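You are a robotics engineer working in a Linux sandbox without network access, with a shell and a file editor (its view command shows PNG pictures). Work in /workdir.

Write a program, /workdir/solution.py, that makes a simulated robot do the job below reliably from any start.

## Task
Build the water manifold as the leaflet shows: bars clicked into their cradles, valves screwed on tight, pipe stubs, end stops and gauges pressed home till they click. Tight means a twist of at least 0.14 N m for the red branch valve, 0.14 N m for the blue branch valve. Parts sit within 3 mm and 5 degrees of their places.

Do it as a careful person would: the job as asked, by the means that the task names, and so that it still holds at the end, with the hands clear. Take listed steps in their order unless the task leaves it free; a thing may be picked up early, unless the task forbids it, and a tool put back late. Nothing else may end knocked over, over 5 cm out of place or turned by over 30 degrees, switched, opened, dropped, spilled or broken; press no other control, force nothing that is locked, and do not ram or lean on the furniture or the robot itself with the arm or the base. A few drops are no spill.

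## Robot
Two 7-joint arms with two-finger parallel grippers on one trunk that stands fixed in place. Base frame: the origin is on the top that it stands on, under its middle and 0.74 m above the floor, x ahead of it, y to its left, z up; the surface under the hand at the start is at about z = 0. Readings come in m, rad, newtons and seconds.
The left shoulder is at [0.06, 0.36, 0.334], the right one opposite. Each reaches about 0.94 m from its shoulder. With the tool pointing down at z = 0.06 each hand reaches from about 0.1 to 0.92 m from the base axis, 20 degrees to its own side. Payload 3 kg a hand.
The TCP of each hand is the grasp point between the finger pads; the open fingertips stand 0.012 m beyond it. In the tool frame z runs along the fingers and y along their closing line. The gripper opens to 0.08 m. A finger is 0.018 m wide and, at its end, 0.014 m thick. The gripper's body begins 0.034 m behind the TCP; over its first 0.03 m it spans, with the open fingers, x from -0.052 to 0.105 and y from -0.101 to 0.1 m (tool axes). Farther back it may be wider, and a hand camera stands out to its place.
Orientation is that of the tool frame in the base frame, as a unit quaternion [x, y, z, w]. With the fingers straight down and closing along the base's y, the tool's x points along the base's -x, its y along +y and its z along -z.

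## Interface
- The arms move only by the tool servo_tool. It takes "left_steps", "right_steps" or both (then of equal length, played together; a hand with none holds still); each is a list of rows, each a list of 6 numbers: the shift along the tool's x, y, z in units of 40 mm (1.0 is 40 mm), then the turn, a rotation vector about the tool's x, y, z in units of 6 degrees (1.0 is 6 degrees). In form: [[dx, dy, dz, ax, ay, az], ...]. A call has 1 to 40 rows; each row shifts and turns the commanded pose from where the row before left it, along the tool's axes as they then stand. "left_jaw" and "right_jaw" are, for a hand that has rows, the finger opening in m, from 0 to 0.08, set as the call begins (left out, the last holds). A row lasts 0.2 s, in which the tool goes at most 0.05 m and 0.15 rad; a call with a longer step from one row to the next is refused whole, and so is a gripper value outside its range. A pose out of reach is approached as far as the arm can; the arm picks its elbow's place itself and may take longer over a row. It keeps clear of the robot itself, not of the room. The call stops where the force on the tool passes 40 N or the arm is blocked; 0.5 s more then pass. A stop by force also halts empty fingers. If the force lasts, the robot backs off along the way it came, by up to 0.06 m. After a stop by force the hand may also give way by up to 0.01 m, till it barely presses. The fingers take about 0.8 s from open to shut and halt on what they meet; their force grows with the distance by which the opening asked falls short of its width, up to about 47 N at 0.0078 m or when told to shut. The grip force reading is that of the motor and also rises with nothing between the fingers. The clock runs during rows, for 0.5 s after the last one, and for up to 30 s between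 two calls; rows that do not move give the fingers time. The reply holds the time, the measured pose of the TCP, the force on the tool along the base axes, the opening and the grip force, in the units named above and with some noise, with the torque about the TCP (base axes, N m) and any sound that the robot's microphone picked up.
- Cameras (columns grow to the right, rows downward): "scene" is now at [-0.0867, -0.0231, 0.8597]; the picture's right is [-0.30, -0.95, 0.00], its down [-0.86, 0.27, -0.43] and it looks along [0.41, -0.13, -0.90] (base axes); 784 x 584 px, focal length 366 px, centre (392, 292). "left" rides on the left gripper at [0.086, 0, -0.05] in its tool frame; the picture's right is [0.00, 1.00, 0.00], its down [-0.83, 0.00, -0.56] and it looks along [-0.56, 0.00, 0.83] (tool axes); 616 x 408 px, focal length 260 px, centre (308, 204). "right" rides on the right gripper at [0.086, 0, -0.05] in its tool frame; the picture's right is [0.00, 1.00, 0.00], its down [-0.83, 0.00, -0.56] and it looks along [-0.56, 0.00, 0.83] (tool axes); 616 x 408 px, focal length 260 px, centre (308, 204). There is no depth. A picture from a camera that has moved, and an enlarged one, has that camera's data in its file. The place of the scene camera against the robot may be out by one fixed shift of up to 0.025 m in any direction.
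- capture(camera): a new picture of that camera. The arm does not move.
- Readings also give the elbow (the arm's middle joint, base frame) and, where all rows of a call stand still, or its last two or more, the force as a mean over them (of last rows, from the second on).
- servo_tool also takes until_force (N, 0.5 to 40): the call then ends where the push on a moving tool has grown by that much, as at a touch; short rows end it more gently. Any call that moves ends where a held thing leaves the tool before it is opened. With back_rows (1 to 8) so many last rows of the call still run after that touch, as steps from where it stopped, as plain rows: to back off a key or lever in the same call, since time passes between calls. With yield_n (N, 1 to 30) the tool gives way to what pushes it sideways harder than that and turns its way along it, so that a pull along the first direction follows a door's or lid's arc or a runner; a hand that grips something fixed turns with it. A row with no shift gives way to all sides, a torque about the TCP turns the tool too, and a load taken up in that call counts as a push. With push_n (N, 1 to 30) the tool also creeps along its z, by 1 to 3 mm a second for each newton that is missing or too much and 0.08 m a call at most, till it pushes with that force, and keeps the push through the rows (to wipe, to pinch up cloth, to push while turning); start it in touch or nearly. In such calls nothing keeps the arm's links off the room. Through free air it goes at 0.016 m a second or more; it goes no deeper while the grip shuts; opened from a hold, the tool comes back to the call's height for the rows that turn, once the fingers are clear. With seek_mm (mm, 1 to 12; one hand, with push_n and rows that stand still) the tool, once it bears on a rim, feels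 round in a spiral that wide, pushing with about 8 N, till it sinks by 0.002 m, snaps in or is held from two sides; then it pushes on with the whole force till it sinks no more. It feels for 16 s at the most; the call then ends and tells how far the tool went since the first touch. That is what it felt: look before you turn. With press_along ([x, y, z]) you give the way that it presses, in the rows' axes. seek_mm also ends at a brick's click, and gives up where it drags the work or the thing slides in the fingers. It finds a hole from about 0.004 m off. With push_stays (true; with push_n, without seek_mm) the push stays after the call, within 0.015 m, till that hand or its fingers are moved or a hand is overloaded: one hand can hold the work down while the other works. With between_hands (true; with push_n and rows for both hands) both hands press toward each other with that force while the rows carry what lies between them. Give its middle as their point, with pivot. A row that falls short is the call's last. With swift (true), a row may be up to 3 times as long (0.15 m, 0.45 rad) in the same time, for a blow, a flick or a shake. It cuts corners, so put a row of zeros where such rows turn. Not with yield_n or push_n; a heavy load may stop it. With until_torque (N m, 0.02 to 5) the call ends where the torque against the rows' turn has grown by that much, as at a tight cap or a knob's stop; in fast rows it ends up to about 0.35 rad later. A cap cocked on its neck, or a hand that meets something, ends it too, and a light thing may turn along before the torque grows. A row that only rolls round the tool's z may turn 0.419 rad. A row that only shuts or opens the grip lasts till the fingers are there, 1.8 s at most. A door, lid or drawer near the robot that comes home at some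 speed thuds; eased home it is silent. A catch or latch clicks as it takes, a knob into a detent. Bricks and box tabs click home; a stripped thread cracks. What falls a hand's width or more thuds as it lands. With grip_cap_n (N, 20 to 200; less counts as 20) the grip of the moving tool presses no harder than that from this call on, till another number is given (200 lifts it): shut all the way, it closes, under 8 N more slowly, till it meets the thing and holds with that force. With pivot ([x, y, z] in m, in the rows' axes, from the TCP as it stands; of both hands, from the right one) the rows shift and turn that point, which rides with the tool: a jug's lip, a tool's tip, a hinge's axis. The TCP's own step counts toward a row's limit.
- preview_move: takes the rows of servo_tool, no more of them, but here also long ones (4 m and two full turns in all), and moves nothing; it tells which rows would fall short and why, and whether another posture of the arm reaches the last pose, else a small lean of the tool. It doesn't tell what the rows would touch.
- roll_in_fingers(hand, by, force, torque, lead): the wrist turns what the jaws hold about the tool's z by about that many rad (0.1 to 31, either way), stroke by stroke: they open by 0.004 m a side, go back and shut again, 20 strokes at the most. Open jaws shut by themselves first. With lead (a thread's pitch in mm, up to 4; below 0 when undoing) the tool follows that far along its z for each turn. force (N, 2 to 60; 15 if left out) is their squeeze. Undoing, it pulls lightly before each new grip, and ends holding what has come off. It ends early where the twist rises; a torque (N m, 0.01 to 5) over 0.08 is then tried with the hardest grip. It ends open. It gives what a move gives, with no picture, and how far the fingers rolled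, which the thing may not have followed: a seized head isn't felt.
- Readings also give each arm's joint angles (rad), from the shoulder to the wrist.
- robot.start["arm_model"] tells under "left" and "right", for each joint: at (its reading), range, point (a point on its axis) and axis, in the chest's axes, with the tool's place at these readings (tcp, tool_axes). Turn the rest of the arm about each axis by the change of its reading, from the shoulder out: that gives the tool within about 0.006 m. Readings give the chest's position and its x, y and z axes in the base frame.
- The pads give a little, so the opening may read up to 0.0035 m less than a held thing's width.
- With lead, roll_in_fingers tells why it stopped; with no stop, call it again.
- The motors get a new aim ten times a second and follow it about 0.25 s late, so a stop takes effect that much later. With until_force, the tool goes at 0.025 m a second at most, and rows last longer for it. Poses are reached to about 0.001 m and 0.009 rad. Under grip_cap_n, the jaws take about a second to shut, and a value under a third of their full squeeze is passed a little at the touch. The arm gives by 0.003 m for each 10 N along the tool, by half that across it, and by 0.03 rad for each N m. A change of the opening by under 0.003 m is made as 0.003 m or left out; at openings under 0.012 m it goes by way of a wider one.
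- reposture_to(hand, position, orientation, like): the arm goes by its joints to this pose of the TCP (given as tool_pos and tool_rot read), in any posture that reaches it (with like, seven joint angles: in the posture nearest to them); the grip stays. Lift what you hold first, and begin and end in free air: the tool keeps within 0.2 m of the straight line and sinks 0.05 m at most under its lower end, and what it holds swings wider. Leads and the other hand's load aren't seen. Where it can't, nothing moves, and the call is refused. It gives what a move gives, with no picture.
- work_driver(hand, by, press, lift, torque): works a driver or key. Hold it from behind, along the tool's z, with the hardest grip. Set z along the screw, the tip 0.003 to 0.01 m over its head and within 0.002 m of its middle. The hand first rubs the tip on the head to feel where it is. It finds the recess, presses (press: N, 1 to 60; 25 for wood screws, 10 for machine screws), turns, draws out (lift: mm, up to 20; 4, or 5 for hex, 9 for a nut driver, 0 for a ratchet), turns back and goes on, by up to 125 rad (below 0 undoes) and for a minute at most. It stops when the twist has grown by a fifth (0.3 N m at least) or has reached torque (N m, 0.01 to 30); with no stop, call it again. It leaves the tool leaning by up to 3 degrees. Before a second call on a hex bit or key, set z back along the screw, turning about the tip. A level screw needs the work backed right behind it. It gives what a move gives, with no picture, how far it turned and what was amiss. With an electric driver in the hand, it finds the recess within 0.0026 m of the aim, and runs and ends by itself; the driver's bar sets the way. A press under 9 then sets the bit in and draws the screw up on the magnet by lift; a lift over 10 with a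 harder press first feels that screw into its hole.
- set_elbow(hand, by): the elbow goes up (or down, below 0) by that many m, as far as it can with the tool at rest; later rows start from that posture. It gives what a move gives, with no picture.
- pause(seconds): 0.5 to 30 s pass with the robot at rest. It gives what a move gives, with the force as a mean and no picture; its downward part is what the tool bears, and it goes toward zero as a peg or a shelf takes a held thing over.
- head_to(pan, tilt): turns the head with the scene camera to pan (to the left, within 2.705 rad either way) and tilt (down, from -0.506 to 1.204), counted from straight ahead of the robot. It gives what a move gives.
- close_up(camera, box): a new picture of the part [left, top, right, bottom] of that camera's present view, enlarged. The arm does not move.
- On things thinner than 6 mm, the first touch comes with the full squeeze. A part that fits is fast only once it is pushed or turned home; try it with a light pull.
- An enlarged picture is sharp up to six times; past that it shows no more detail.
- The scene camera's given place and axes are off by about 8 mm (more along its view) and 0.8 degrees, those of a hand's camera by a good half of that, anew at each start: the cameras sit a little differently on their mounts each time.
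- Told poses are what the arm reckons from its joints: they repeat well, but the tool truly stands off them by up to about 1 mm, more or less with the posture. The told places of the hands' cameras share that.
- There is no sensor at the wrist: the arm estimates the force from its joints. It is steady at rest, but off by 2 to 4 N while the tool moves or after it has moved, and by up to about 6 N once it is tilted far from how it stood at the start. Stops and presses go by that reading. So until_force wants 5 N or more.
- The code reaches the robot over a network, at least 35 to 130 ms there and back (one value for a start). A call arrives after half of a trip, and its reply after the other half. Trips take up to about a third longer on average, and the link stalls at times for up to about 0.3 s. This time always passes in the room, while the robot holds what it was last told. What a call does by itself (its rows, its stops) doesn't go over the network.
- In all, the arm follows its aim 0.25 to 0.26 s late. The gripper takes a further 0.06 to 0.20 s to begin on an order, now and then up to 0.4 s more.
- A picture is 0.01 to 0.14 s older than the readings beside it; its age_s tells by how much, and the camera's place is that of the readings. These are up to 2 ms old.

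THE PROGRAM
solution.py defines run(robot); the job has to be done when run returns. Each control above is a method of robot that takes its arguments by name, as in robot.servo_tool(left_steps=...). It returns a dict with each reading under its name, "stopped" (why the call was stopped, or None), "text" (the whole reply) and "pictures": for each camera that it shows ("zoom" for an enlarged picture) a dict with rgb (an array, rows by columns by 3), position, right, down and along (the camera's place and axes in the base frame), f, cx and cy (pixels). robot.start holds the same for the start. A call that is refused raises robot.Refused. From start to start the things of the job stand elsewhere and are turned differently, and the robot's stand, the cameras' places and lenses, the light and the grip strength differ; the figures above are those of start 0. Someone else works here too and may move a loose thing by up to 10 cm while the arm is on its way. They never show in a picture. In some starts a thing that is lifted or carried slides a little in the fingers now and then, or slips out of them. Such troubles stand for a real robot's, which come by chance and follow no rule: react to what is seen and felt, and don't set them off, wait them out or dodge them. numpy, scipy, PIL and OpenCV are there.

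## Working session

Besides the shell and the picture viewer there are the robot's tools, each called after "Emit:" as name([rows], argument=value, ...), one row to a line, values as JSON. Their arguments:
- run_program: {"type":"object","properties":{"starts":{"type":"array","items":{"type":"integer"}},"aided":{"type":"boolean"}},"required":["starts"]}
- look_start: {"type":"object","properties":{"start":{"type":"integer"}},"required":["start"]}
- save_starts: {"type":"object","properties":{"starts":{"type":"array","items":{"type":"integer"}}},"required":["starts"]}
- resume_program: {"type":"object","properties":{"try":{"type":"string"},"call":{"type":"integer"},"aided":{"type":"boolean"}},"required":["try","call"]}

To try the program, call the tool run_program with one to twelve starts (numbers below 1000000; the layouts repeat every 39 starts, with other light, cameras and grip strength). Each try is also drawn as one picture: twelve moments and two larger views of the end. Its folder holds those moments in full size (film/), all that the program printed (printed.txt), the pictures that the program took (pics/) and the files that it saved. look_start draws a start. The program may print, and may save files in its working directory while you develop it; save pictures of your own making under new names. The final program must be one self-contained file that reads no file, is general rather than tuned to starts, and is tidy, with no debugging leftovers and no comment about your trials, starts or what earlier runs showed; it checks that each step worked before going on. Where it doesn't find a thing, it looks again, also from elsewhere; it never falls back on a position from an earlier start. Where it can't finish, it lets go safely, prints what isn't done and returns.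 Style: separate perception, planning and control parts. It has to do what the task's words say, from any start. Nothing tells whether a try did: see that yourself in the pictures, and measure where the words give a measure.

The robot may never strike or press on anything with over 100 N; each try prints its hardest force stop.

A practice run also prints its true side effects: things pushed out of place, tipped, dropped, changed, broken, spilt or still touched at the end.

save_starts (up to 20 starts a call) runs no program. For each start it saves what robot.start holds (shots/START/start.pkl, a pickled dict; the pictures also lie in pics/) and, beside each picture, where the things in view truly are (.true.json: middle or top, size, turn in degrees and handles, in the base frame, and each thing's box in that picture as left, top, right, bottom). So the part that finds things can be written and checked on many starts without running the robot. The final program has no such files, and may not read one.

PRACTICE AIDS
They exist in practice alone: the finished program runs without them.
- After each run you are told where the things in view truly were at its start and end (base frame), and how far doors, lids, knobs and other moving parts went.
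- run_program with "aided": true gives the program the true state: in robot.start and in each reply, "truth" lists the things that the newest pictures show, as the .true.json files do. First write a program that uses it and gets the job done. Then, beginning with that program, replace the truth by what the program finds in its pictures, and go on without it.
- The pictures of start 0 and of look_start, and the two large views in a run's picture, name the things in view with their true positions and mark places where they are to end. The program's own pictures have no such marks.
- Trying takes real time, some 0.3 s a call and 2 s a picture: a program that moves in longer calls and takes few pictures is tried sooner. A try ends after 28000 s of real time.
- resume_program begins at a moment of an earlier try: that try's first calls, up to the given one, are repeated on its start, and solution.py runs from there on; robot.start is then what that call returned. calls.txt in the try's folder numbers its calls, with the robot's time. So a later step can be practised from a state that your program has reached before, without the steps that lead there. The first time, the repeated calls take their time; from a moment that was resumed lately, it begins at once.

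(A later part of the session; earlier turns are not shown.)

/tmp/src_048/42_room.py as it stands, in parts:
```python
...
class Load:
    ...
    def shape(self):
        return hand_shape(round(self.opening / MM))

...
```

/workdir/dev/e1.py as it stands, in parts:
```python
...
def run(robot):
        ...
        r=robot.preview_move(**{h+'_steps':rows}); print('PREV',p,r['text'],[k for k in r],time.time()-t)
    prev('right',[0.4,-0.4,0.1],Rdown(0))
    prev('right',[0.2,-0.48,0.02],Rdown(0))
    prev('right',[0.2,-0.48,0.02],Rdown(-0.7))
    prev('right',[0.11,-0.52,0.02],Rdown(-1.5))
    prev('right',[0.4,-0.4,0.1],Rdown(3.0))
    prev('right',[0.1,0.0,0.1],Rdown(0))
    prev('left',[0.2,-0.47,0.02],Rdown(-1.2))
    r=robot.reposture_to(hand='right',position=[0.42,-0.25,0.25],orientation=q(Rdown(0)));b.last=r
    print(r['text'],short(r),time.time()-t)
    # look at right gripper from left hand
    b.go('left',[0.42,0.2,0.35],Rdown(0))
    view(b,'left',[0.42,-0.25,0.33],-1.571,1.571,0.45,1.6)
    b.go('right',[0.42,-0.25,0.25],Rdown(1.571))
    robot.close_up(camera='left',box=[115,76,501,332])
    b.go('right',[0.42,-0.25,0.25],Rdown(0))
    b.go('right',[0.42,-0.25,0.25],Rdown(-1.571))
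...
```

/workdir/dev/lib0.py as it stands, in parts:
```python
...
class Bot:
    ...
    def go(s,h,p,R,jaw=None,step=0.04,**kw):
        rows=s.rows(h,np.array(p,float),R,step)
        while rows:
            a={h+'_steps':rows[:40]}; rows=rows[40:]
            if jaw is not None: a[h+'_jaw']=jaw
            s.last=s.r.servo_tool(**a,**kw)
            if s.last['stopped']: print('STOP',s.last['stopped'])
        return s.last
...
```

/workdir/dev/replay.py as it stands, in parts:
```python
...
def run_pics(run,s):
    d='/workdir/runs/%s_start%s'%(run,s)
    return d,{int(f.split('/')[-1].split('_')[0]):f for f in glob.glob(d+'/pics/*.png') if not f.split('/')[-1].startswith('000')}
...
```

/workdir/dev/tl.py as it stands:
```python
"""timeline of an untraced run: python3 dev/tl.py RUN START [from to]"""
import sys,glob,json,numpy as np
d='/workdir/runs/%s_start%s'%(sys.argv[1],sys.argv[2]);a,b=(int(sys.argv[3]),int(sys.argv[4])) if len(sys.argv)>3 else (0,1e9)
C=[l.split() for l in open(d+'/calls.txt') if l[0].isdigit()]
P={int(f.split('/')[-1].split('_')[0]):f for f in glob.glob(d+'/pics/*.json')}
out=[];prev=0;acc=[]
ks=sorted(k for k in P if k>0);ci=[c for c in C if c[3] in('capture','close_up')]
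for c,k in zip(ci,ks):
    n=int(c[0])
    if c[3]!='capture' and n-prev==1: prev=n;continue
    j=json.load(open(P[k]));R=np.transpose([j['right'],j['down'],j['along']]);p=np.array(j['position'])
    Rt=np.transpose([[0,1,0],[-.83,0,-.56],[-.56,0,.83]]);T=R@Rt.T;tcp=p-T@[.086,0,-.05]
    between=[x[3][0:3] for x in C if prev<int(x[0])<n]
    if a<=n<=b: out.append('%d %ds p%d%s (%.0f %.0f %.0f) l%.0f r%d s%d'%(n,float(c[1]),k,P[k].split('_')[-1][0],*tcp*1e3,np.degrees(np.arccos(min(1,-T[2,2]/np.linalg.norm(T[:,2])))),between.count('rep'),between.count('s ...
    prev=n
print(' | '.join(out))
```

```bash
cd /workdir; ls runs/050_start121 runs/050_start121/film; python3 dev/tl.py 050 121 1400 2700
```

```text
runs/050_start121:
calls.txt
film
film.png
pics
printed.txt
solution.py

runs/050_start121/film:
00_0s.png
01_70s.png
02_159s.png
03_317s.png
04_617s.png
05_871s.png
06_1190s.png
07_1465s.png
08_2000s.png
09_2737s.png
10_3038s.png
11_3524s.png
1408 1960s p1482r (267 331 164) l0 r9 s13 | 1412 1962s p1486r (267 330 164) l0 r0 s1 | 1500 2076s p1575r (268 330 163) l0 r0 s85 | 1504 2079s p1579r (268 330 164) l0 r0 s1 | 1511 2087s p1586r (394 44 136) l0 r2 s1 | 1522 2101s p1597r (362 250 197) l0 r3 s5 | 1526 2104s p1601r (362 251 185) l0 r0 s1 | 1562 2154s p1638r (444 8 136) l0 r2 s30 | 1572 2168s p1648r (362 331 197) l0 r2 s5 | 1576 2171s p1652r (362 331 184) l0 r0 s1 | 1615 2228s p1692l (424 477 135) l15 r7 s28 | 1627 2245s p1704l (269 170 196) l15 r4 s5 | 1631 2247s p1708l (270 169 185) l15 r0 s1 | 1660 2288s p1737l (425 537 135) l15 r3 s22 | 1671 2303s p1748l (269 250 196) l15 r3 s5 | 1675 2305s p1752l (270 250 185) l15 r0 s1 | 1704 2349s p1782l (394 88 88) l0 r2 s23 | 1714 2361s p1792l (236 -42 68) l0 r2 s5 | 1721 2369s p1799l (234 -44 69) l0 r0 s4 | 1726 2379s p1804z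 (451 136 295) l34 r2 s1 | 1732 2382s p1810z (496 256 295) l35 r1 s0 | 1738 2386s p1816z (492 27 295) l35 r1 s0 | 1744 2397s p1822z (510 196 295) l35 r1 s0 | 1750 2399s p1828z (555 316 295) l35 r1 s0 | 1756 2402s p1834z (550 86 295) l35 r1 s0 | 1762 2412s p1840z (409 75 295) l34 r1 s0 | 1768 2415s p1846z (445 237 295) l35 r1 s0 | 1774 2419s p1852z (450 -35 295) l34 r1 s0 | 1780 2434s p1858z (451 136 295) l34 r1 s0 | 1786 2437s p1864z (495 256 295) l34 r1 s0 | 1792 2440s p1870z (490 25 295) l34 r1 s0 | 1798 2451s p1876z (510 196 295) l35 r1 s0 | 1804 2454s p1882z (554 315 295) l35 r1 s0 | 1810 2457s p1888z (550 86 295) l34 r1 s0 | 1816 2466s p1895z (409 75 295) l34 r1 s0 | 1822 2469s p1901z (446 237 295) l35 r1 s0 | 1828 2473s p1907z (450 -34 295) l34 r1 s0 | 1837 2487s p1916l (425 597 165) l30 r2 s1 | 1847 2501s p1926l (268 330 226) l30 r2 s5 | 1851 2504s p1930l (270 329 214) l30 r0 s1 | 1876 2544s p1955z (450 136 295) l35 r1 s21 | 1882 2547s p1961z (495 256 295) l34 r1 s0 | 1888 2550s p1967z (490 26 295) l35 r1 s0 | 1894 2561s p1973z (510 195 295) l35 r1 s0 | 1900 2564s p1979z (554 315 295) l34 r1 s0 | 1906 2567s p1985z (549 85 295) l34 r1 s0 | 1912 2576s p1991z (409 76 295) l34 r1 s0 | 1918 2579s p1997z (445 237 295) l35 r1 s0 | 1924 2583s p2003z (450 -33 296) l35 r1 s0 | 1930 2599s p2010z (450 135 296) l35 r1 s0 | 1936 2602s p2016z (495 255 296) l35 r1 s0 | 1942 2606s p2022z (489 26 295) l34 r1 s0 | 1948 2617s p2028z (509 196 295) l35 r1 s0 | 1954 2619s p2034z (555 315 295) l35 r1 s0 | 1960 2622s p2040z (550 85 295) l34 r1 s0 | 1966 2632s p2046z (410 76 295) l34 r1 s0 | 1972 2635s p2052z (445 237 295) l35 r1 s0 | 1978 2639s p2058z (455 -2 295) l35 r1 s0 | 1993 2663s p2073r (235 -41 90) l0 r8 s1 | 2003 2678s p2083r (361 250 205) l0 r2 s5 | 2007 2680s p2087r (361 251 194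) l0 r0 s1 | 2052 2744s p2133l (366 617 88) l0 r6 s35 | 2062 2757s p2143l (363 330 204) l0 r2 s5 | 2066 2760s p2147l (363 330 193) l0 r0 s1 | 2102 2809s p2183l (407 684 88) l15 r2 s30 | 2114 2825s p2195l (269 170 204) l15 r4 s5 | 2118 2828s p2199l (269 170 192) l15 r0 s1 | 2144 2868s p2225z (729 37 295) l34 r2 s21 | 2150 2871s p2231z (768 158 295) l34 r1 s0 | 2157 2877s p2238z (768 -62 295) l34 r2 s0 | 2163 2887s p2245z (689 118 296) l34 r1 s0 | 2175 2903s p2257z (689 84 285) l34 r6 s1 | 2181 2911s p2263z (689 -36 285) l34 r1 s0 | 2187 2914s p2269z (729 74 285) l34 r1 s0 | 2193 2917s p2275z (725 -135 285) l34 r1 s0 | 2206 2946s p2288z (727 37 295) l34 r8 s0 | 2213 2951s p2295z (767 157 295) l34 r2 s0 | 2220 2957s p2302z (768 -62 295) l34 r2 s0 | 2226 2969s p2308z (690 119 296) l34 r1 s0 | 2237 2983s p2319z (689 84 285) l34 r6 s0 | 2243 2992s p2325z (690 -36 285) l34 r1 s0 | 2249 2996s p2331z (730 75 285) l34 r1 s0 | 2255 2999s p2337z (725 -135 285) l34 r1 s0 | 2268 3029s p2350z (727 37 296) l34 r8 s0 | 2274 3032s p2356z (767 159 296) l34 r1 s0 | 2281 3039s p2364z (768 -62 295) l34 r2 s0 | 2287 3050s p2370z (690 119 295) l34 r1 s0 | 2298 3065s p2381z (690 85 284) l34 r6 s0 | 2304 3074s p2387z (690 -35 284) l34 r1 s0 | 2310 3078s p2393z (730 75 285) l34 r1 s0 | 2316 3081s p2399z (725 -136 285) l34 r1 s0 | 2329 3112s p2412z (727 37 296) l35 r8 s0 | 2335 3115s p2418z (767 157 296) l34 r1 s0 | 2342 3121s p2425z (767 -63 295) l34 r2 s0 | 2348 3132s p2431z (689 118 296) l34 r1 s0 | 2359 3146s p2442z (689 84 284) l34 r6 s0 | 2365 3155s p2448z (689 -36 285) l34 r1 s0 | 2371 3158s p2454z (729 74 285) l34 r1 s0 | 2377 3161s p2460z (725 -135 285) l34 r1 s0 | 2388 3182s p2471r (506 298 104) l0 r4 s1 | 2401 3202s p2485r (266 331 250) l0 r5 s5 | 2405 3205s p2489r (266 330 237) l0 r0 s1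 | 2445 3268s p2529z (456 169 296) l35 r7 s30 | 2451 3272s p2535z (495 256 295) l35 r1 s0 | 2457 3276s p2541z (490 28 296) l34 r1 s0 | 2463 3286s p2547z (509 196 295) l35 r1 s0 | 2469 3289s p2553z (554 315 295) l35 r1 s0 | 2475 3293s p2559z (550 87 296) l34 r1 s0 | 2481 3302s p2565z (410 77 295) l34 r1 s0 | 2487 3306s p2571z (445 237 295) l35 r1 s0 | 2493 3310s p2577z (449 -34 296) l34 r1 s0 | 2499 3324s p2583z (450 136 295) l34 r1 s0 | 2505 3327s p2589z (495 256 295) l35 r1 s0 | 2511 3331s p2595z (490 26 296) l34 r1 s0 | 2517 3341s p2601z (510 195 295) l34 r1 s0 | 2523 3344s p2607z (555 316 295) l34 r1 s0 | 2529 3348s p2613z (550 88 296) l34 r1 s0 | 2535 3358s p2619z (410 77 295) l34 r1 s0 | 2541 3361s p2625z (445 238 295) l35 r1 s0 | 2547 3365s p2631z (449 -33 296) l34 r1 s0 | 2553 3381s p2638z (732 26 295) l35 r1 s0 | 2560 3385s p2645z (767 157 296) l34 r2 s0 | 2567 3391s p2652z (767 -63 295) l34 r2 s0 | 2573 3401s p2658z (689 118 296) l34 r1 s0 | 2585 3418s p2670z (690 85 285) l34 r6 s1 | 2591 3425s p2676z (690 -36 285) l34 r1 s0 | 2597 3429s p2682z (731 74 285) l34 r1 s0 | 2603 3432s p2688z (725 -135 284) l34 r1 s0 | 2616 3459s p2701z (727 37 295) l35 r8 s0 | 2622 3463s p2707z (767 157 295) l34 r1 s0 | 2629 3469s p2714z (767 -62 295) l34 r2 s0 | 2635 3479s p2720z (689 119 295) l34 r1 s0 | 2646 3495s p2731z (689 84 284) l34 r6 s0 | 2652 3502s p2737z (689 -36 285) l34 r1 s0 | 2658 3506s p2743z (729 74 285) l34 r1 s0 | 2664 3509s p2749z (725 -136 284) l34 r1 s0
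```

View /workdir/runs/050_start121/film.png

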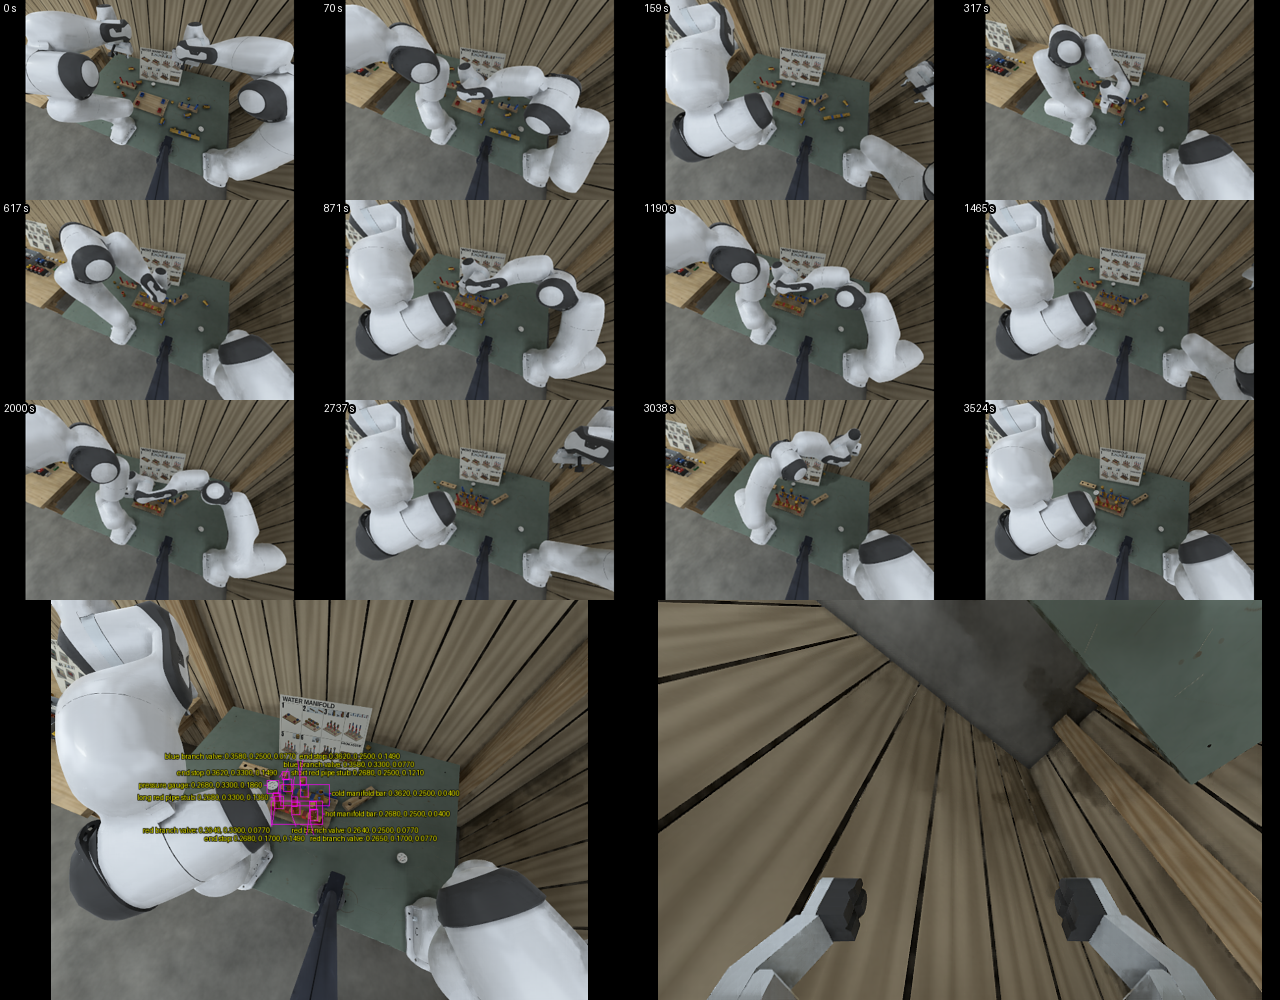

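```bash
cd /workdir; cat > dev/quad.py <<'E'
from replay import *
# quad.py RUN START OUT k1 k2 ... : stitched fine pictures / plain pictures side by side
d,P=run_pics(sys.argv[1],int(sys.argv[2]));ims=[]
for k in map(int,sys.argv[4:]):
    if 'zoom' in P[k]:
        ps=[cv2.imread(P[j]) for j in range(k,k+4)];im=np.vstack([np.hstack(ps[:2]),np.hstack(ps[2:])])
    else: im=cv2.imread(P[k])
    im=cv2.resize(im,(900,596),interpolation=cv2.INTER_AREA);cv2.putText(im,str(k),(5,20),0,.7,(0,255,255),2);ims.append(im)
ims+=[0*ims[0]]*(len(ims)%2)
cv2.imwrite(sys.argv[3],np.vstack([np.hstack(ims[i:i+2]) for i in range(0,len(ims),2)]))
E
cd dev; python3 quad.py 050 121 /tmp/q.jpg 1586 1804 2225 2529; python3 tl.py 050 121 0 1400 | cut -c1-3500
```

```text
8 12s p10z (362 -30 411) l34 r6 s0 | 15 18s p18z (244 374 361) l34 r2 s0 | 21 22s p24z (458 352 361) l34 r1 s0 | 28 27s p32z (565 673 361) l34 r2 s0 | 34 31s p39z (313 714 361) l34 r1 s0 | 40 34s p46z (112 650 361) l34 r1 s0 | 49 46s p57z (230 98 360) l34 r4 s0 | 55 50s p63z (462 119 359) l34 r1 s0 | 61 54s p70z (562 -158 359) l34 r1 s0 | 67 58s p77z (312 -189 360) l34 r1 s0 | 74 62s p84r (314 250 168) l0 r2 s0 | 79 70s p91r (314 250 168) l0 r3 s0 | 82 74s p94r (313 250 168) l0 r1 s0 | 85 81s p98r (314 250 168) l0 r1 s0 | 99 133s p116l (156 -106 85) l0 r10 s1 | 106 144s p124l (157 -105 85) l0 r0 s5 | 118 162s p138z (381 -168 284) l34 r9 s0 | 124 165s p144z (431 -16 285) l34 r1 s0 | 130 169s p151z (420 -215 285) l34 r1 s0 | 139 187s p161r (326 -168 89) l0 r2 s1 | 146 198s p169r (325 -168 89) l0 r0 s5 | 154 206s p178r (361 251 84) l0 r4 s0 | 158 208s p182r (362 251 73) l0 r0 s1 | 206 282s p235l (130 573 88) l0 r8 s35 | 213 293s p243l (130 573 90) l0 r0 s5 | 228 315s p263l (268 230 84) l0 r11 s0 | 232 318s p268l (269 230 74) l1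 r0 s1 | 261 378s p299r (323 -12 89) l44 r9 s16 | 272 395s p311z (334 30 284) l34 r1 s8 | 278 398s p317z (374 139 285) l34 r1 s0 | 284 401s p324z (405 -111 285) l34 r1 s0 | 293 419s p333r (292 1 88) l44 r2 s1 | 310 446s p351z (334 -11 296) l35 r8 s7 | 316 449s p358z (375 121 295) l34 r1 s0 | 322 453s p364z (374 -121 295) l34 r1 s0 | 330 470s p372l (394 -76 87) l39 r1 s1 | 339 486s p382l (262 -62 110) l51 r1 s5 | 346 495s p389l (265 -65 112) l51 r0 s4 | 351 502s p395l (261 -59 127) l0 r2 s0 | 360 515s p404l (363 170 147) l0 r1 s5 | 364 517s p408l (364 169 136) l0 r0 s1 | 384 546s p429l (363 170 162) l0 r1 s15 | 388 548s p433l (363 170 162) l0 r0 s1 | 471 654s p520l (364 170 162) l0 r0 s80 | 475 657s p524l (364 170 162) l0 r0 s1 | 482 674s p531l (465 -249 87) l44 r3 s0 | 494 693s p544z (529 -225 285) l34 r9 s1 | 500 696s p550z (569 -115 285) l34 r1 s0 | 506 700s p556z (568 -323 285) l34 r1 s0 | 515 731s p566r (464 -250 88) l44 r2 s1 | 527 754s p578z (522 -158 284) l34 r3 s7 | 533 757s p584z (574 -67 284) l34 r1 s0 | 539 760s p590z (575 -298 285) l34 r1 s0 | 548 785s p600r (528 -308 88) l39 r2 s1 | 558 802s p610r (500 -220 111) l51 r2 s5 | 567 813s p619r (501 -218 118) l53 r0 s6 | 572 819s p624r (496 -218 128) l0 r2 s0 | 583 835s p636r (361 251 148) l0 r3 s5 | 587 838s p640r (361 249 136) l0 r0 s1 | 609 865s p662r (361 250 163) l0 r1 s17 | 613 867s p666r (361 251 164) l0 r0 s1 | 696 972s p752r (360 250 163) l0 r0 s80 | 700 975s p756r (360 250 163) l0 r0 s1 | 707 1012s p763r (185 89 85) l0 r2 s1 | 716 1026s p773r (233 -41 66) l0 r1 s5 | 723 1034s p780r (232 -41 64) l1 r0 s4 | 729 1047s p786r (264 -29 88) l39 r2 s1 | 739 1064s p796r (235 -36 111) l51 r2 s5 | 746 1073s p804r (235 -35 112) l53 r0 s4 | 751 1080s p809r (233 -38 128) l0 r2 s0 | 765 1102s p823r (361 330 147) l0 r6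 s5 | 769 1105s p827r (361 330 136) l0 r0 s1 | 790 1131s p849r (361 330 163) l0 r1 s16 | 794 1134s p853r (361 331 163) l0 r0 s1 | 882 1250s p942r (361 330 163) l0 r0 s85 | 886 1253s p947r (361 331 163) l0 r0 s1 | 897 1272s p958l (307 517 127) l15 r7 s0 | 909 1287s p970l (268 170 147) l15 r4 s5 | 913 1290s p974l (269 170 136) l15 r0 s1 | 938 1325s p1000r (267 170 163) l0 r7 s14 | 942 1328s p1004r (267 170 163) l0 r0 s1 | 1030 1445s p1093r (267 170 164) l0 r0 s85 | 1034 1447s p1097r (267 171 164) l0 r0 s1 | 1046 1474s p1110l (500 452 84) l0 r7 s1 | 1058 1490s p1122l (219 742 65) l0 r4 s5 | 1065 1498s p1129l (219 741 64) l0 r0 s4 | 1071 1508s p1135l (191 
```

View /tmp/q.jpg

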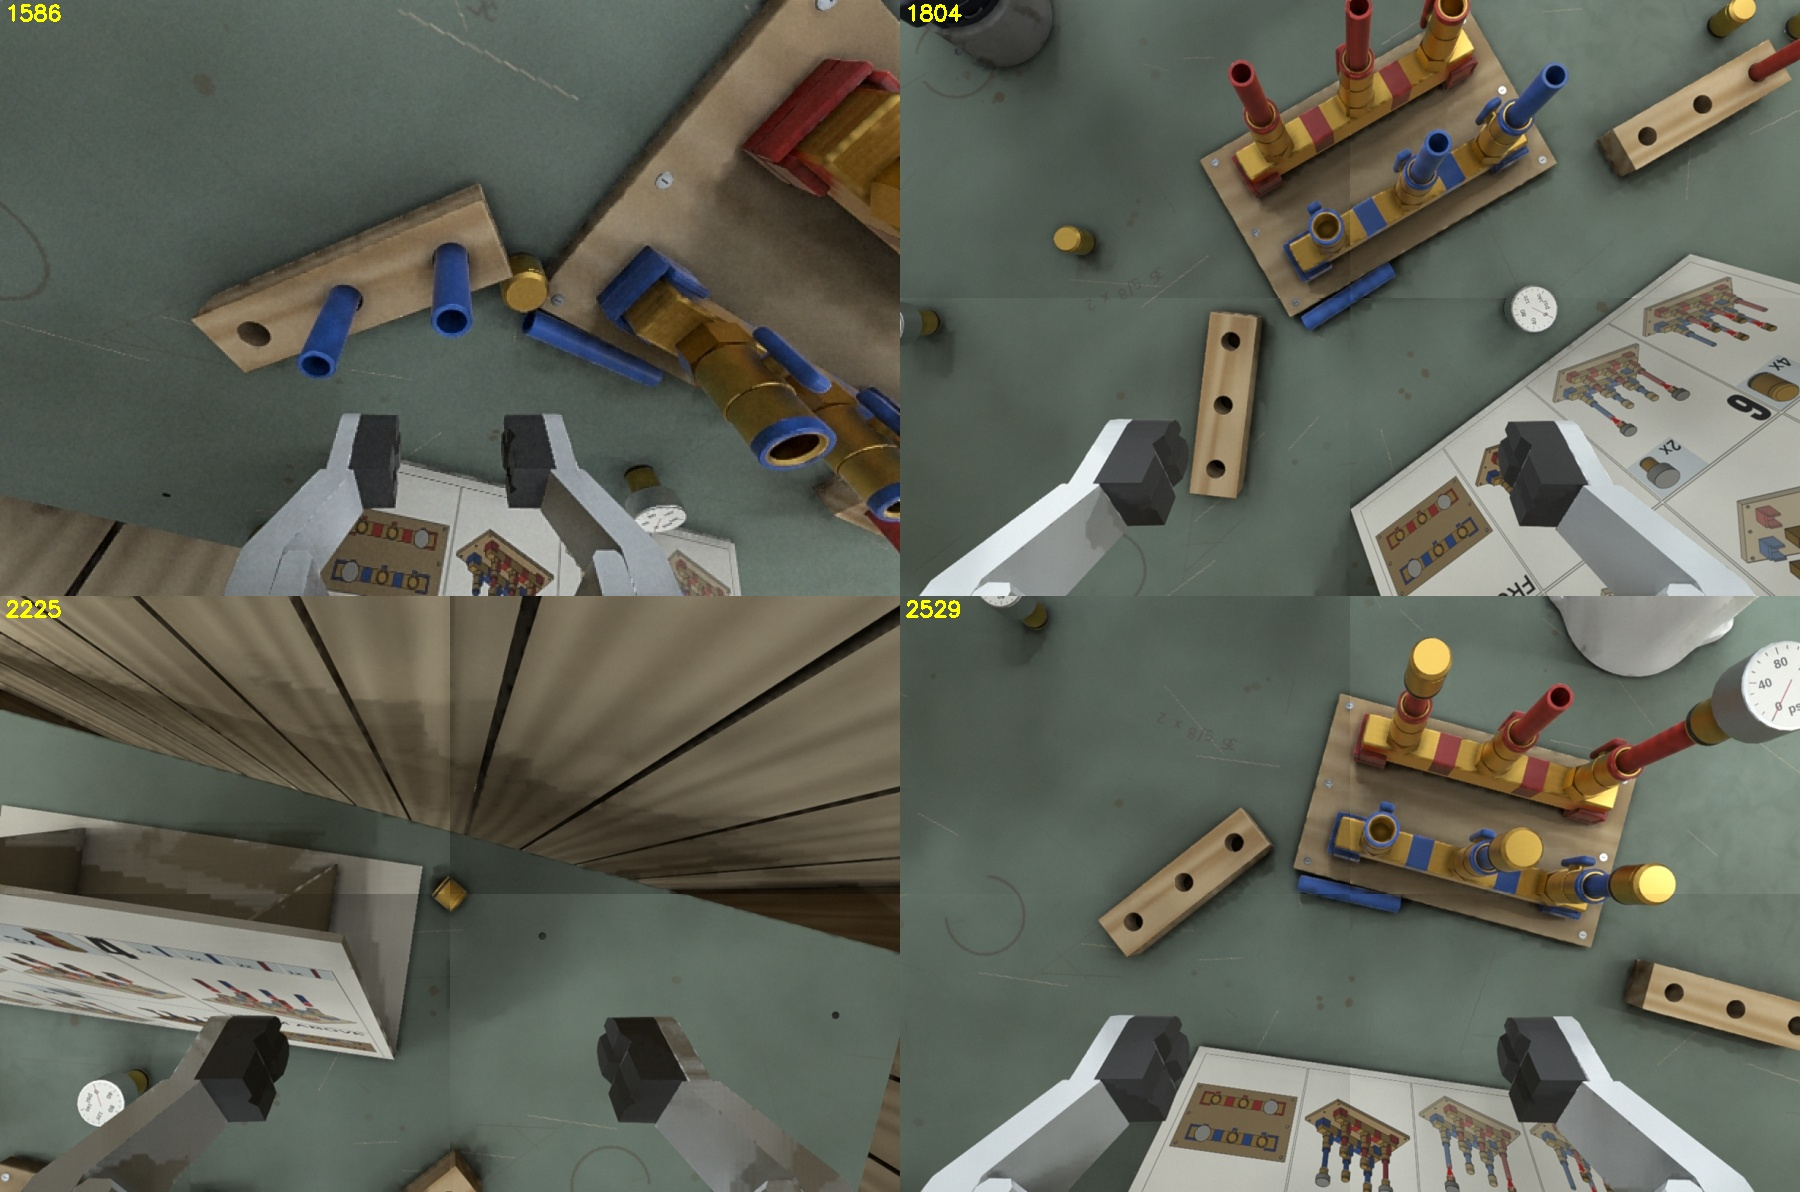

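```bash
cd /workdir/dev; python3 quad.py 050 121 /tmp/q.jpg 63 138 299 311 333 351; sed -n 260,332p ../runs/050_start121/calls.txt | tr '\n' ';' | sed 's/reposture_to/R/g;s/servo_tool/S/g;s/close_up/z/g'
```

```text
260 378.5 s pause;261 378.5 s capture;262 380.2 s S;263 383.5 s S;264 384.6 s S;265 386.0 s S;266 387.1 s S;267 388.8 s S;268 390.9 s S;269 392.9 s R;270 394.2 s S;271 395.2 s pause;272 395.3 s z;273 395.3 s z;274 395.4 s z;275 395.4 s z;276 397.4 s R;277 398.4 s pause;278 398.4 s z;279 398.5 s z;280 398.5 s z;281 398.6 s z;282 400.8 s R;283 401.8 s pause;284 401.9 s z;285 401.9 s z;286 402.0 s z;287 402.0 s z;288 415.6 s S;289 417.3 s R;290 418.8 s R;291 418.8 s preview_move;292 419.9 s pause;293 419.9 s capture;294 421.6 s S;295 424.9 s S;296 426.0 s S;297 427.0 s S;298 428.7 s S;299 430.2 s R;300 431.5 s S;301 433.8 s R;302 435.7 s R;303 437.6 s R;304 438.7 s R;305 440.4 s R;306 442.7 s R;307 444.3 s R;308 445.5 s S;309 446.5 s pause;310 446.6 s z;311 446.6 s z;312 446.7 s z;313 446.7 s z;314 448.3 s R;315 449.3 s pause;316 449.4 s z;317 449.4 s z;318 449.5 s z;319 449.6 s z;320 451.9 s R;321 453.0 s pause;322 453.0 s z;323 453.1 s z;324 453.1 s z;325 453.2 s z;326 467.7 s S;327 469.1 s R;328 469.2 s preview_move;329 470.2 s pause;330 470.3 s capture;331 472.0 s S;332 475.3 s S;
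```

View /tmp/q.jpg

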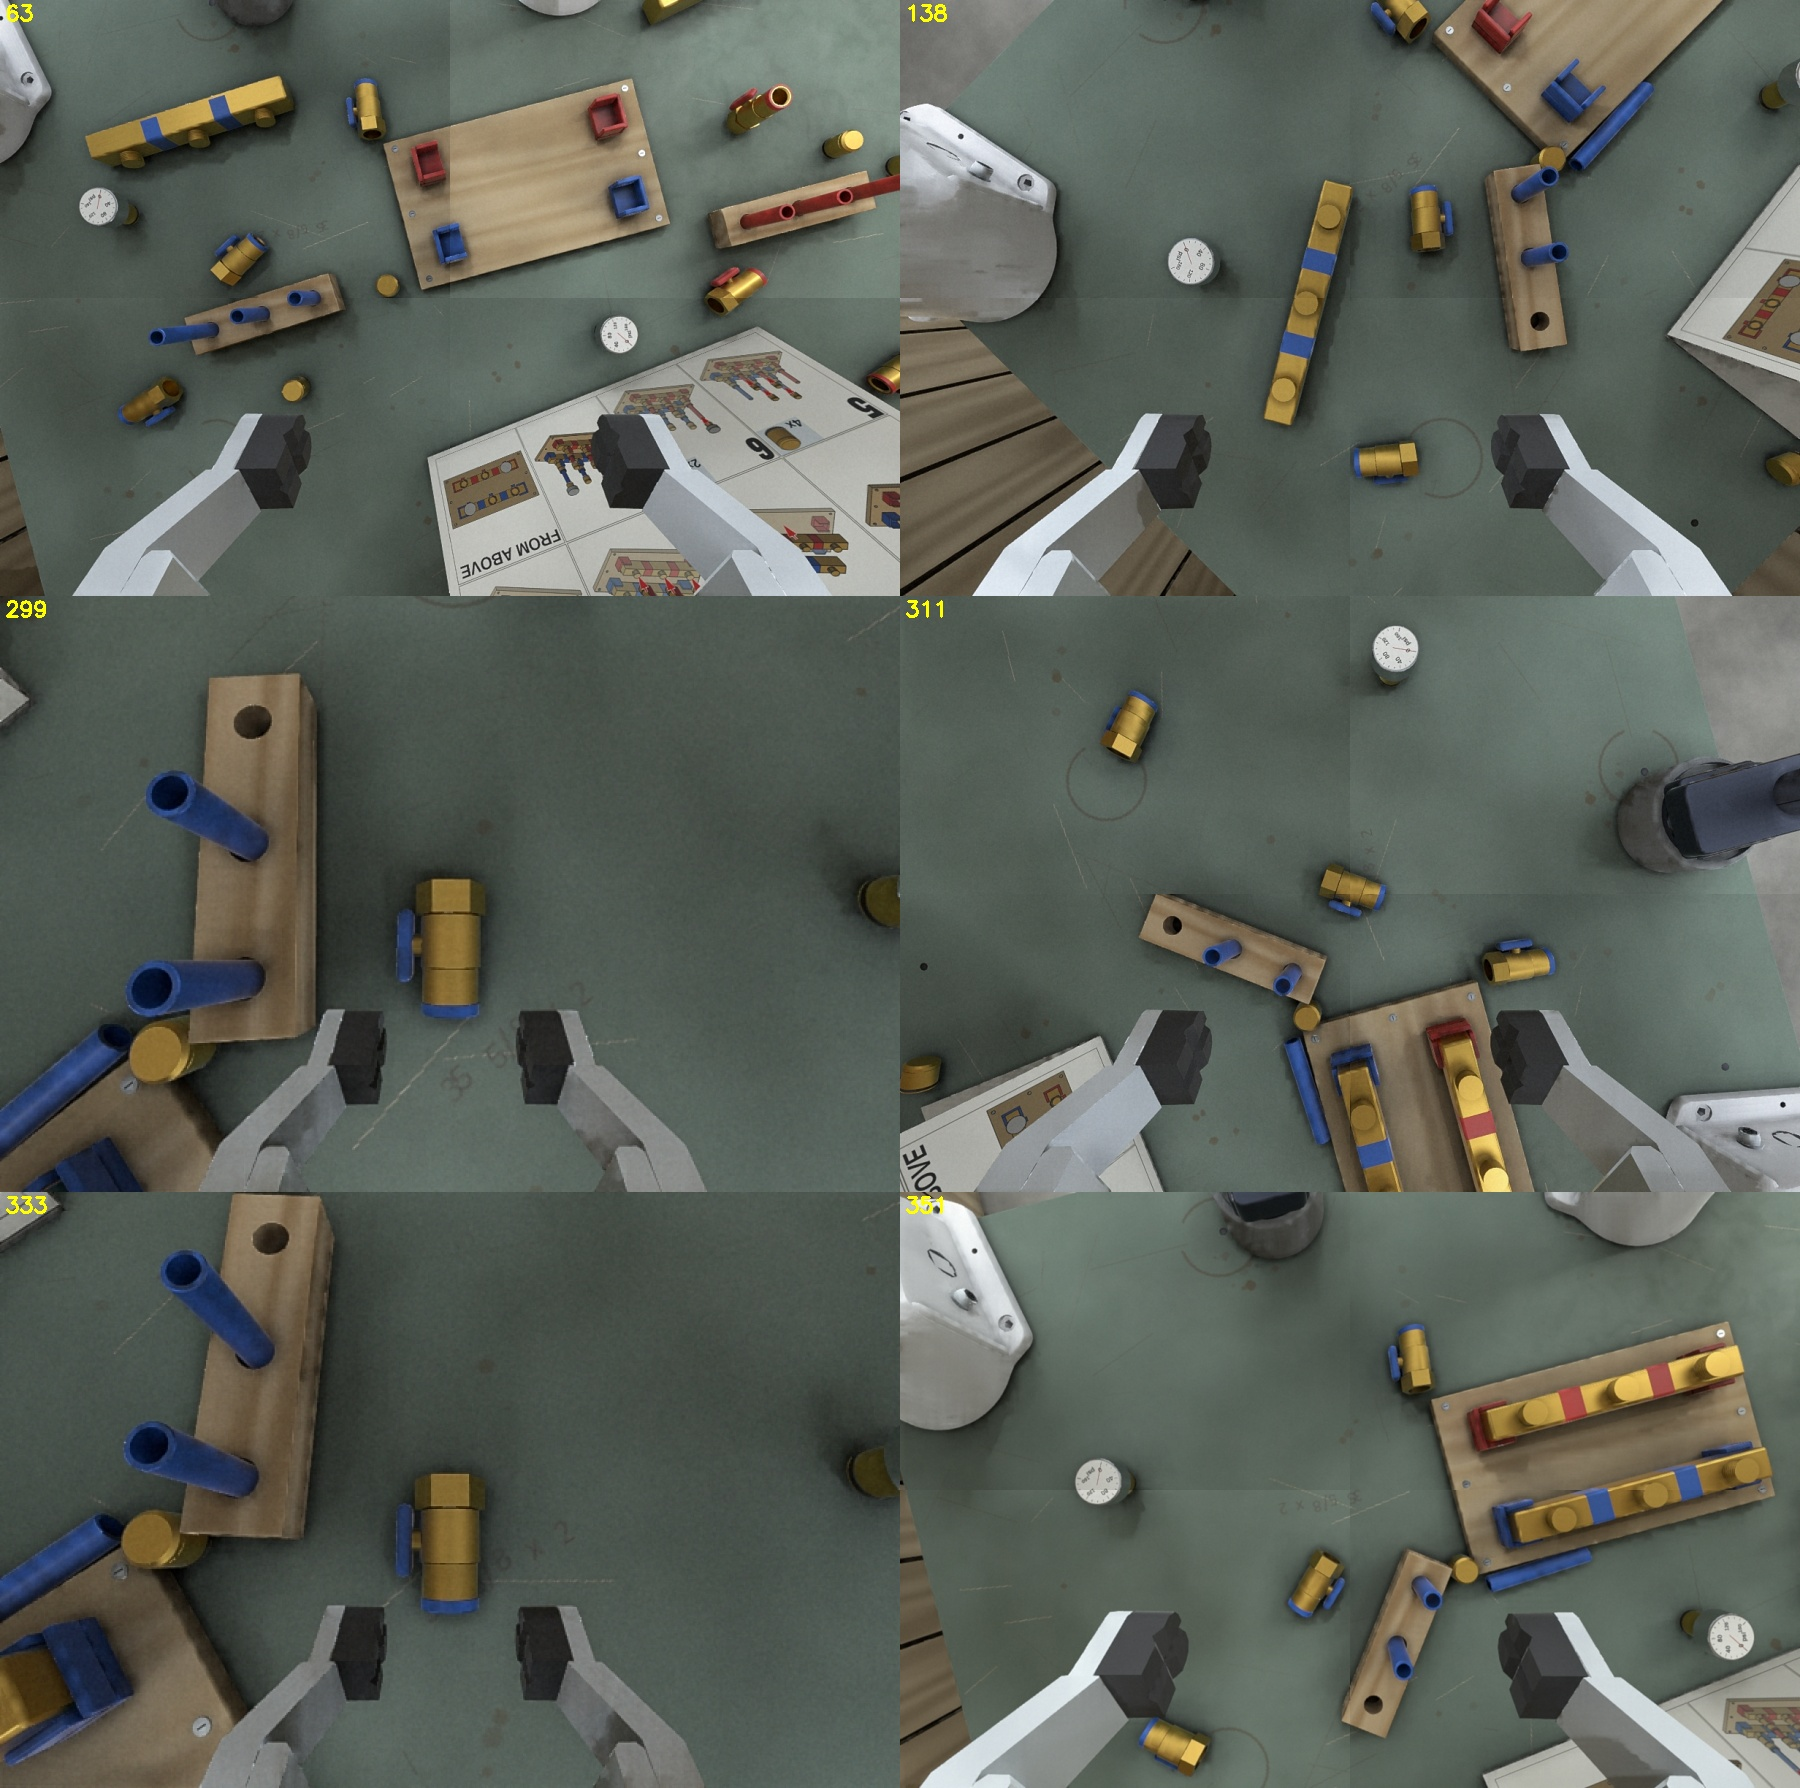

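```bash
cd /workdir; sed -n 100,119p runs/050_start121/calls.txt | tr '\n' ';'; echo; cat > dev/ends.py <<'E'
from replay import *
# ends.py RUN OUT starts...: last film frame round the board, and the last hand picture
ims=[]
for s in map(int,sys.argv[3:]):
    d,P=run_pics(sys.argv[1],s);f=sorted(glob.glob(d+'/film/*.png'))[-1];im=cv2.imread(f)
    big=cv2.imread(d+'/film.png')[600:,:640];m=(big[...,0]>200)&(big[...,2]>200)&(big[...,1]<70);y,x=np.nonzero(m)
    cx,cy=(np.median(x)-51)*im.shape[1]/537,np.median(y)*im.shape[0]/400;h=75
    M=np.array([[3,0,225-cx*3],[0,3,215-cy*3]]);a=cv2.warpAffine(im,M,(450,400),flags=cv2.INTER_CUBIC)
    cv2.putText(a,str(s),(5,22),0,.8,(0,255,255),2);ims.append(a)
ims+=[0*ims[0]]*(-len(ims)%4)
cv2.imwrite(sys.argv[2],np.vstack([np.hstack(ims[i:i+4]) for i in range(0,len(ims),4)]))
E
cd dev; python3 ends.py 050 /tmp/ends.jpg $(seq 112 123)
```

```text
100 136.2 s servo_tool;101 139.5 s servo_tool;102 140.6 s servo_tool;103 141.6 s servo_tool;104 143.5 s servo_tool;105 144.5 s pause;106 144.6 s capture;107 144.6 s close_up;108 148.2 s reposture_to;109 150.1 s reposture_to;110 151.7 s reposture_to;111 153.4 s reposture_to;112 155.0 s reposture_to;113 156.1 s reposture_to;114 158.6 s reposture_to;115 160.3 s reposture_to;116 161.2 s reposture_to;117 162.2 s pause;118 162.3 s close_up;119 162.3 s close_up;
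```

View /tmp/ends.jpg

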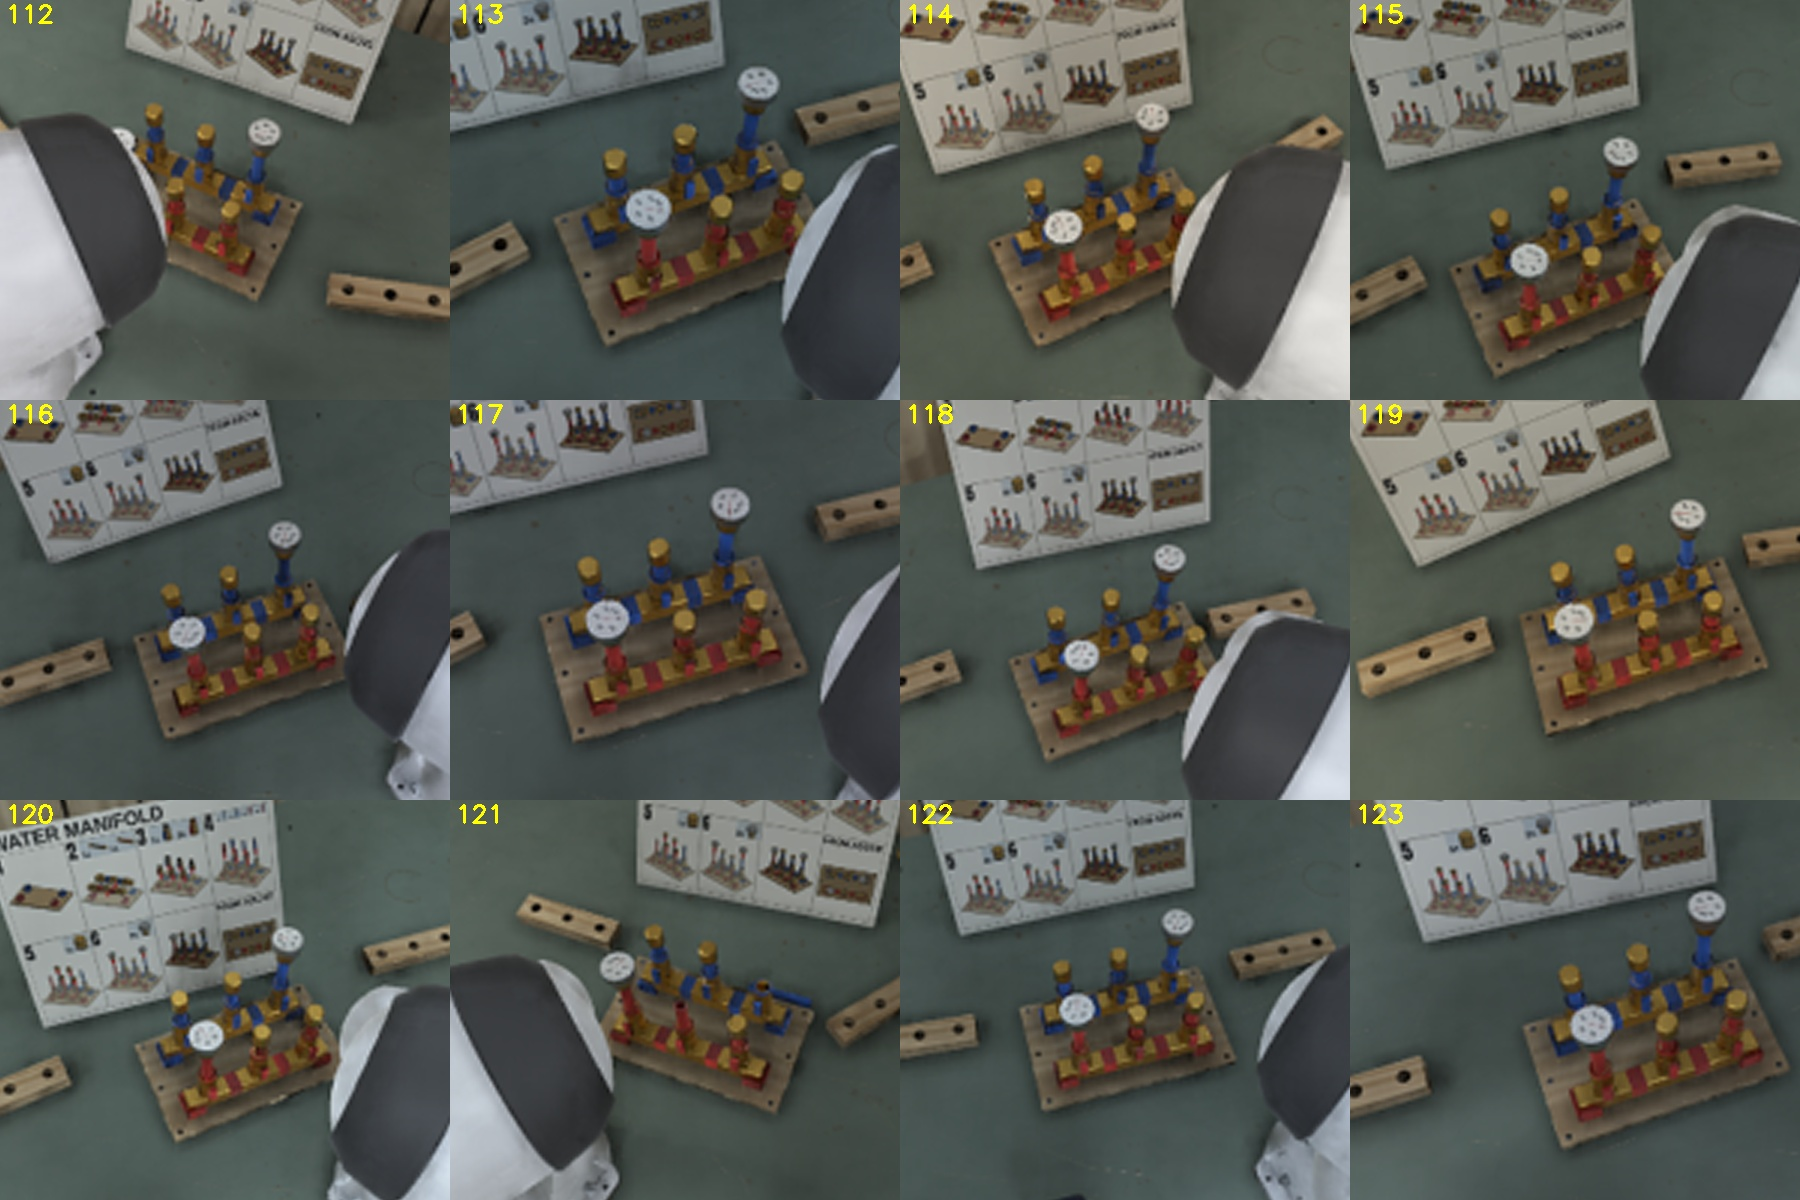

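```bash
cd /workdir; mkdir -p dev/keep; cp solution.py dev/keep/solution_050.py; cmp solution.py runs/050_start112/solution.py && echo same; for s in $(seq 112 123); do echo -n "$s: "; python3 dev/tl.py 050 $s 100 3000 | tr '|' '\n' | awk '{z=($3 ~ /z$/); if(z&&!p) printf "%s(%s %s %s) ", $1,$4,$5,$6; p=z}'; echo; done
```

```text
same
112: 1203((209 774 283)) 
113: 100((102 -658 361)) 664((249 -203 287)) 712((600 127 291)) 902((316 7 291)) 1473((431 -494 287)) 
114: 695((146 -747 285)) 1224((197 115 285)) 
115: 100((102 -658 360)) 648((231 -100 363)) 1424((457 -511 279)) 
116: 
117: 1776((563 -173 291)) 
118: 
119: 302((513 -203 286)) 334((523 -192 286)) 772((483 -89 286)) 947((298 116 299)) 1219((567 335 299)) 
120: 100((102 -658 360)) 694((206 -761 300)) 
121: 118((381 -168 284)) 272((334 30 284)) 310((334 -11 296)) 494((529 -225 285)) 527((522 -158 284)) 1345((247 769 295)) 1726((451 136 295)) 1876((450 136 295)) 2144((729 37 295)) 2445((456 169 296)) 
122: 157((346 -626 286)) 516((620 399 296)) 1844((460 343 296)) 1875((513 89 296)) 
123: 1770((634 -483 286)) 
```

```bash
cd /workdir; for r in runs/04[1-7]_start* runs/050_start*; do l=$(grep -a -E "^Not done|had to stop" $r/printed.txt | tr '\n' ' '); [ -n "$l" ] && echo "$r $l" | cut -c1-200; done; ls -d runs/04[1-7]_start* | sed 's/_start.*//' | uniq -c
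```

```text
runs/043_start42 Not done: end stop, gauge, gauge 
runs/043_start43 Not done: blue valve, blue short stub, red long stub, end stop, end stop, end stop, end stop, gauge, gauge 
runs/043_start61 Not done: end stop, end stop, end stop, gauge, gauge 
runs/044_start43 Not done: blue valve, blue short stub, end stop 
runs/044_start45 Not done: blue valve, blue short stub, end stop 
runs/044_start60 Not done: blue valve, red valve, blue short stub, red short stub, end stop, end stop 
runs/044_start61 Not done: blue valve, red valve, blue short stub, red long stub, end stop, gauge 
runs/044_start68 Not done: blue valve, blue short stub, end stop 
runs/044_start71 Not done: blue valve, blue short stub, end stop 
runs/044_start75 Not done: blue valve, blue short stub, end stop 
runs/044_start76 Not done: blue valve, blue short stub, end stop 
runs/044_start82 Not done: blue valve, blue short stub, end stop 
runs/044_start86 Not done: blue valve, blue short stub, end stop 
runs/044_start88 Not done: blue valve, blue short stub, end stop 
runs/044_start91 Not done: blue valve, blue short stub, end stop 
runs/045_start73 Not done: red valve, red long stub, gauge 
runs/047_start101 Not done: a part that sprang out is not clicked in again 
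runs/047_start105 Not done: blue valve, blue short stub, end stop, a part that sprang out is not clicked in again 
runs/047_start108 Not done: blue valve, blue short stub, end stop 
runs/047_start111 Not done: red short stub, end stop 
runs/050_start121 Not done: blue long stub, end stop, gauge 
     12 runs/041
     12 runs/042
     12 runs/043
     12 runs/044
     12 runs/045
     12 runs/047
```

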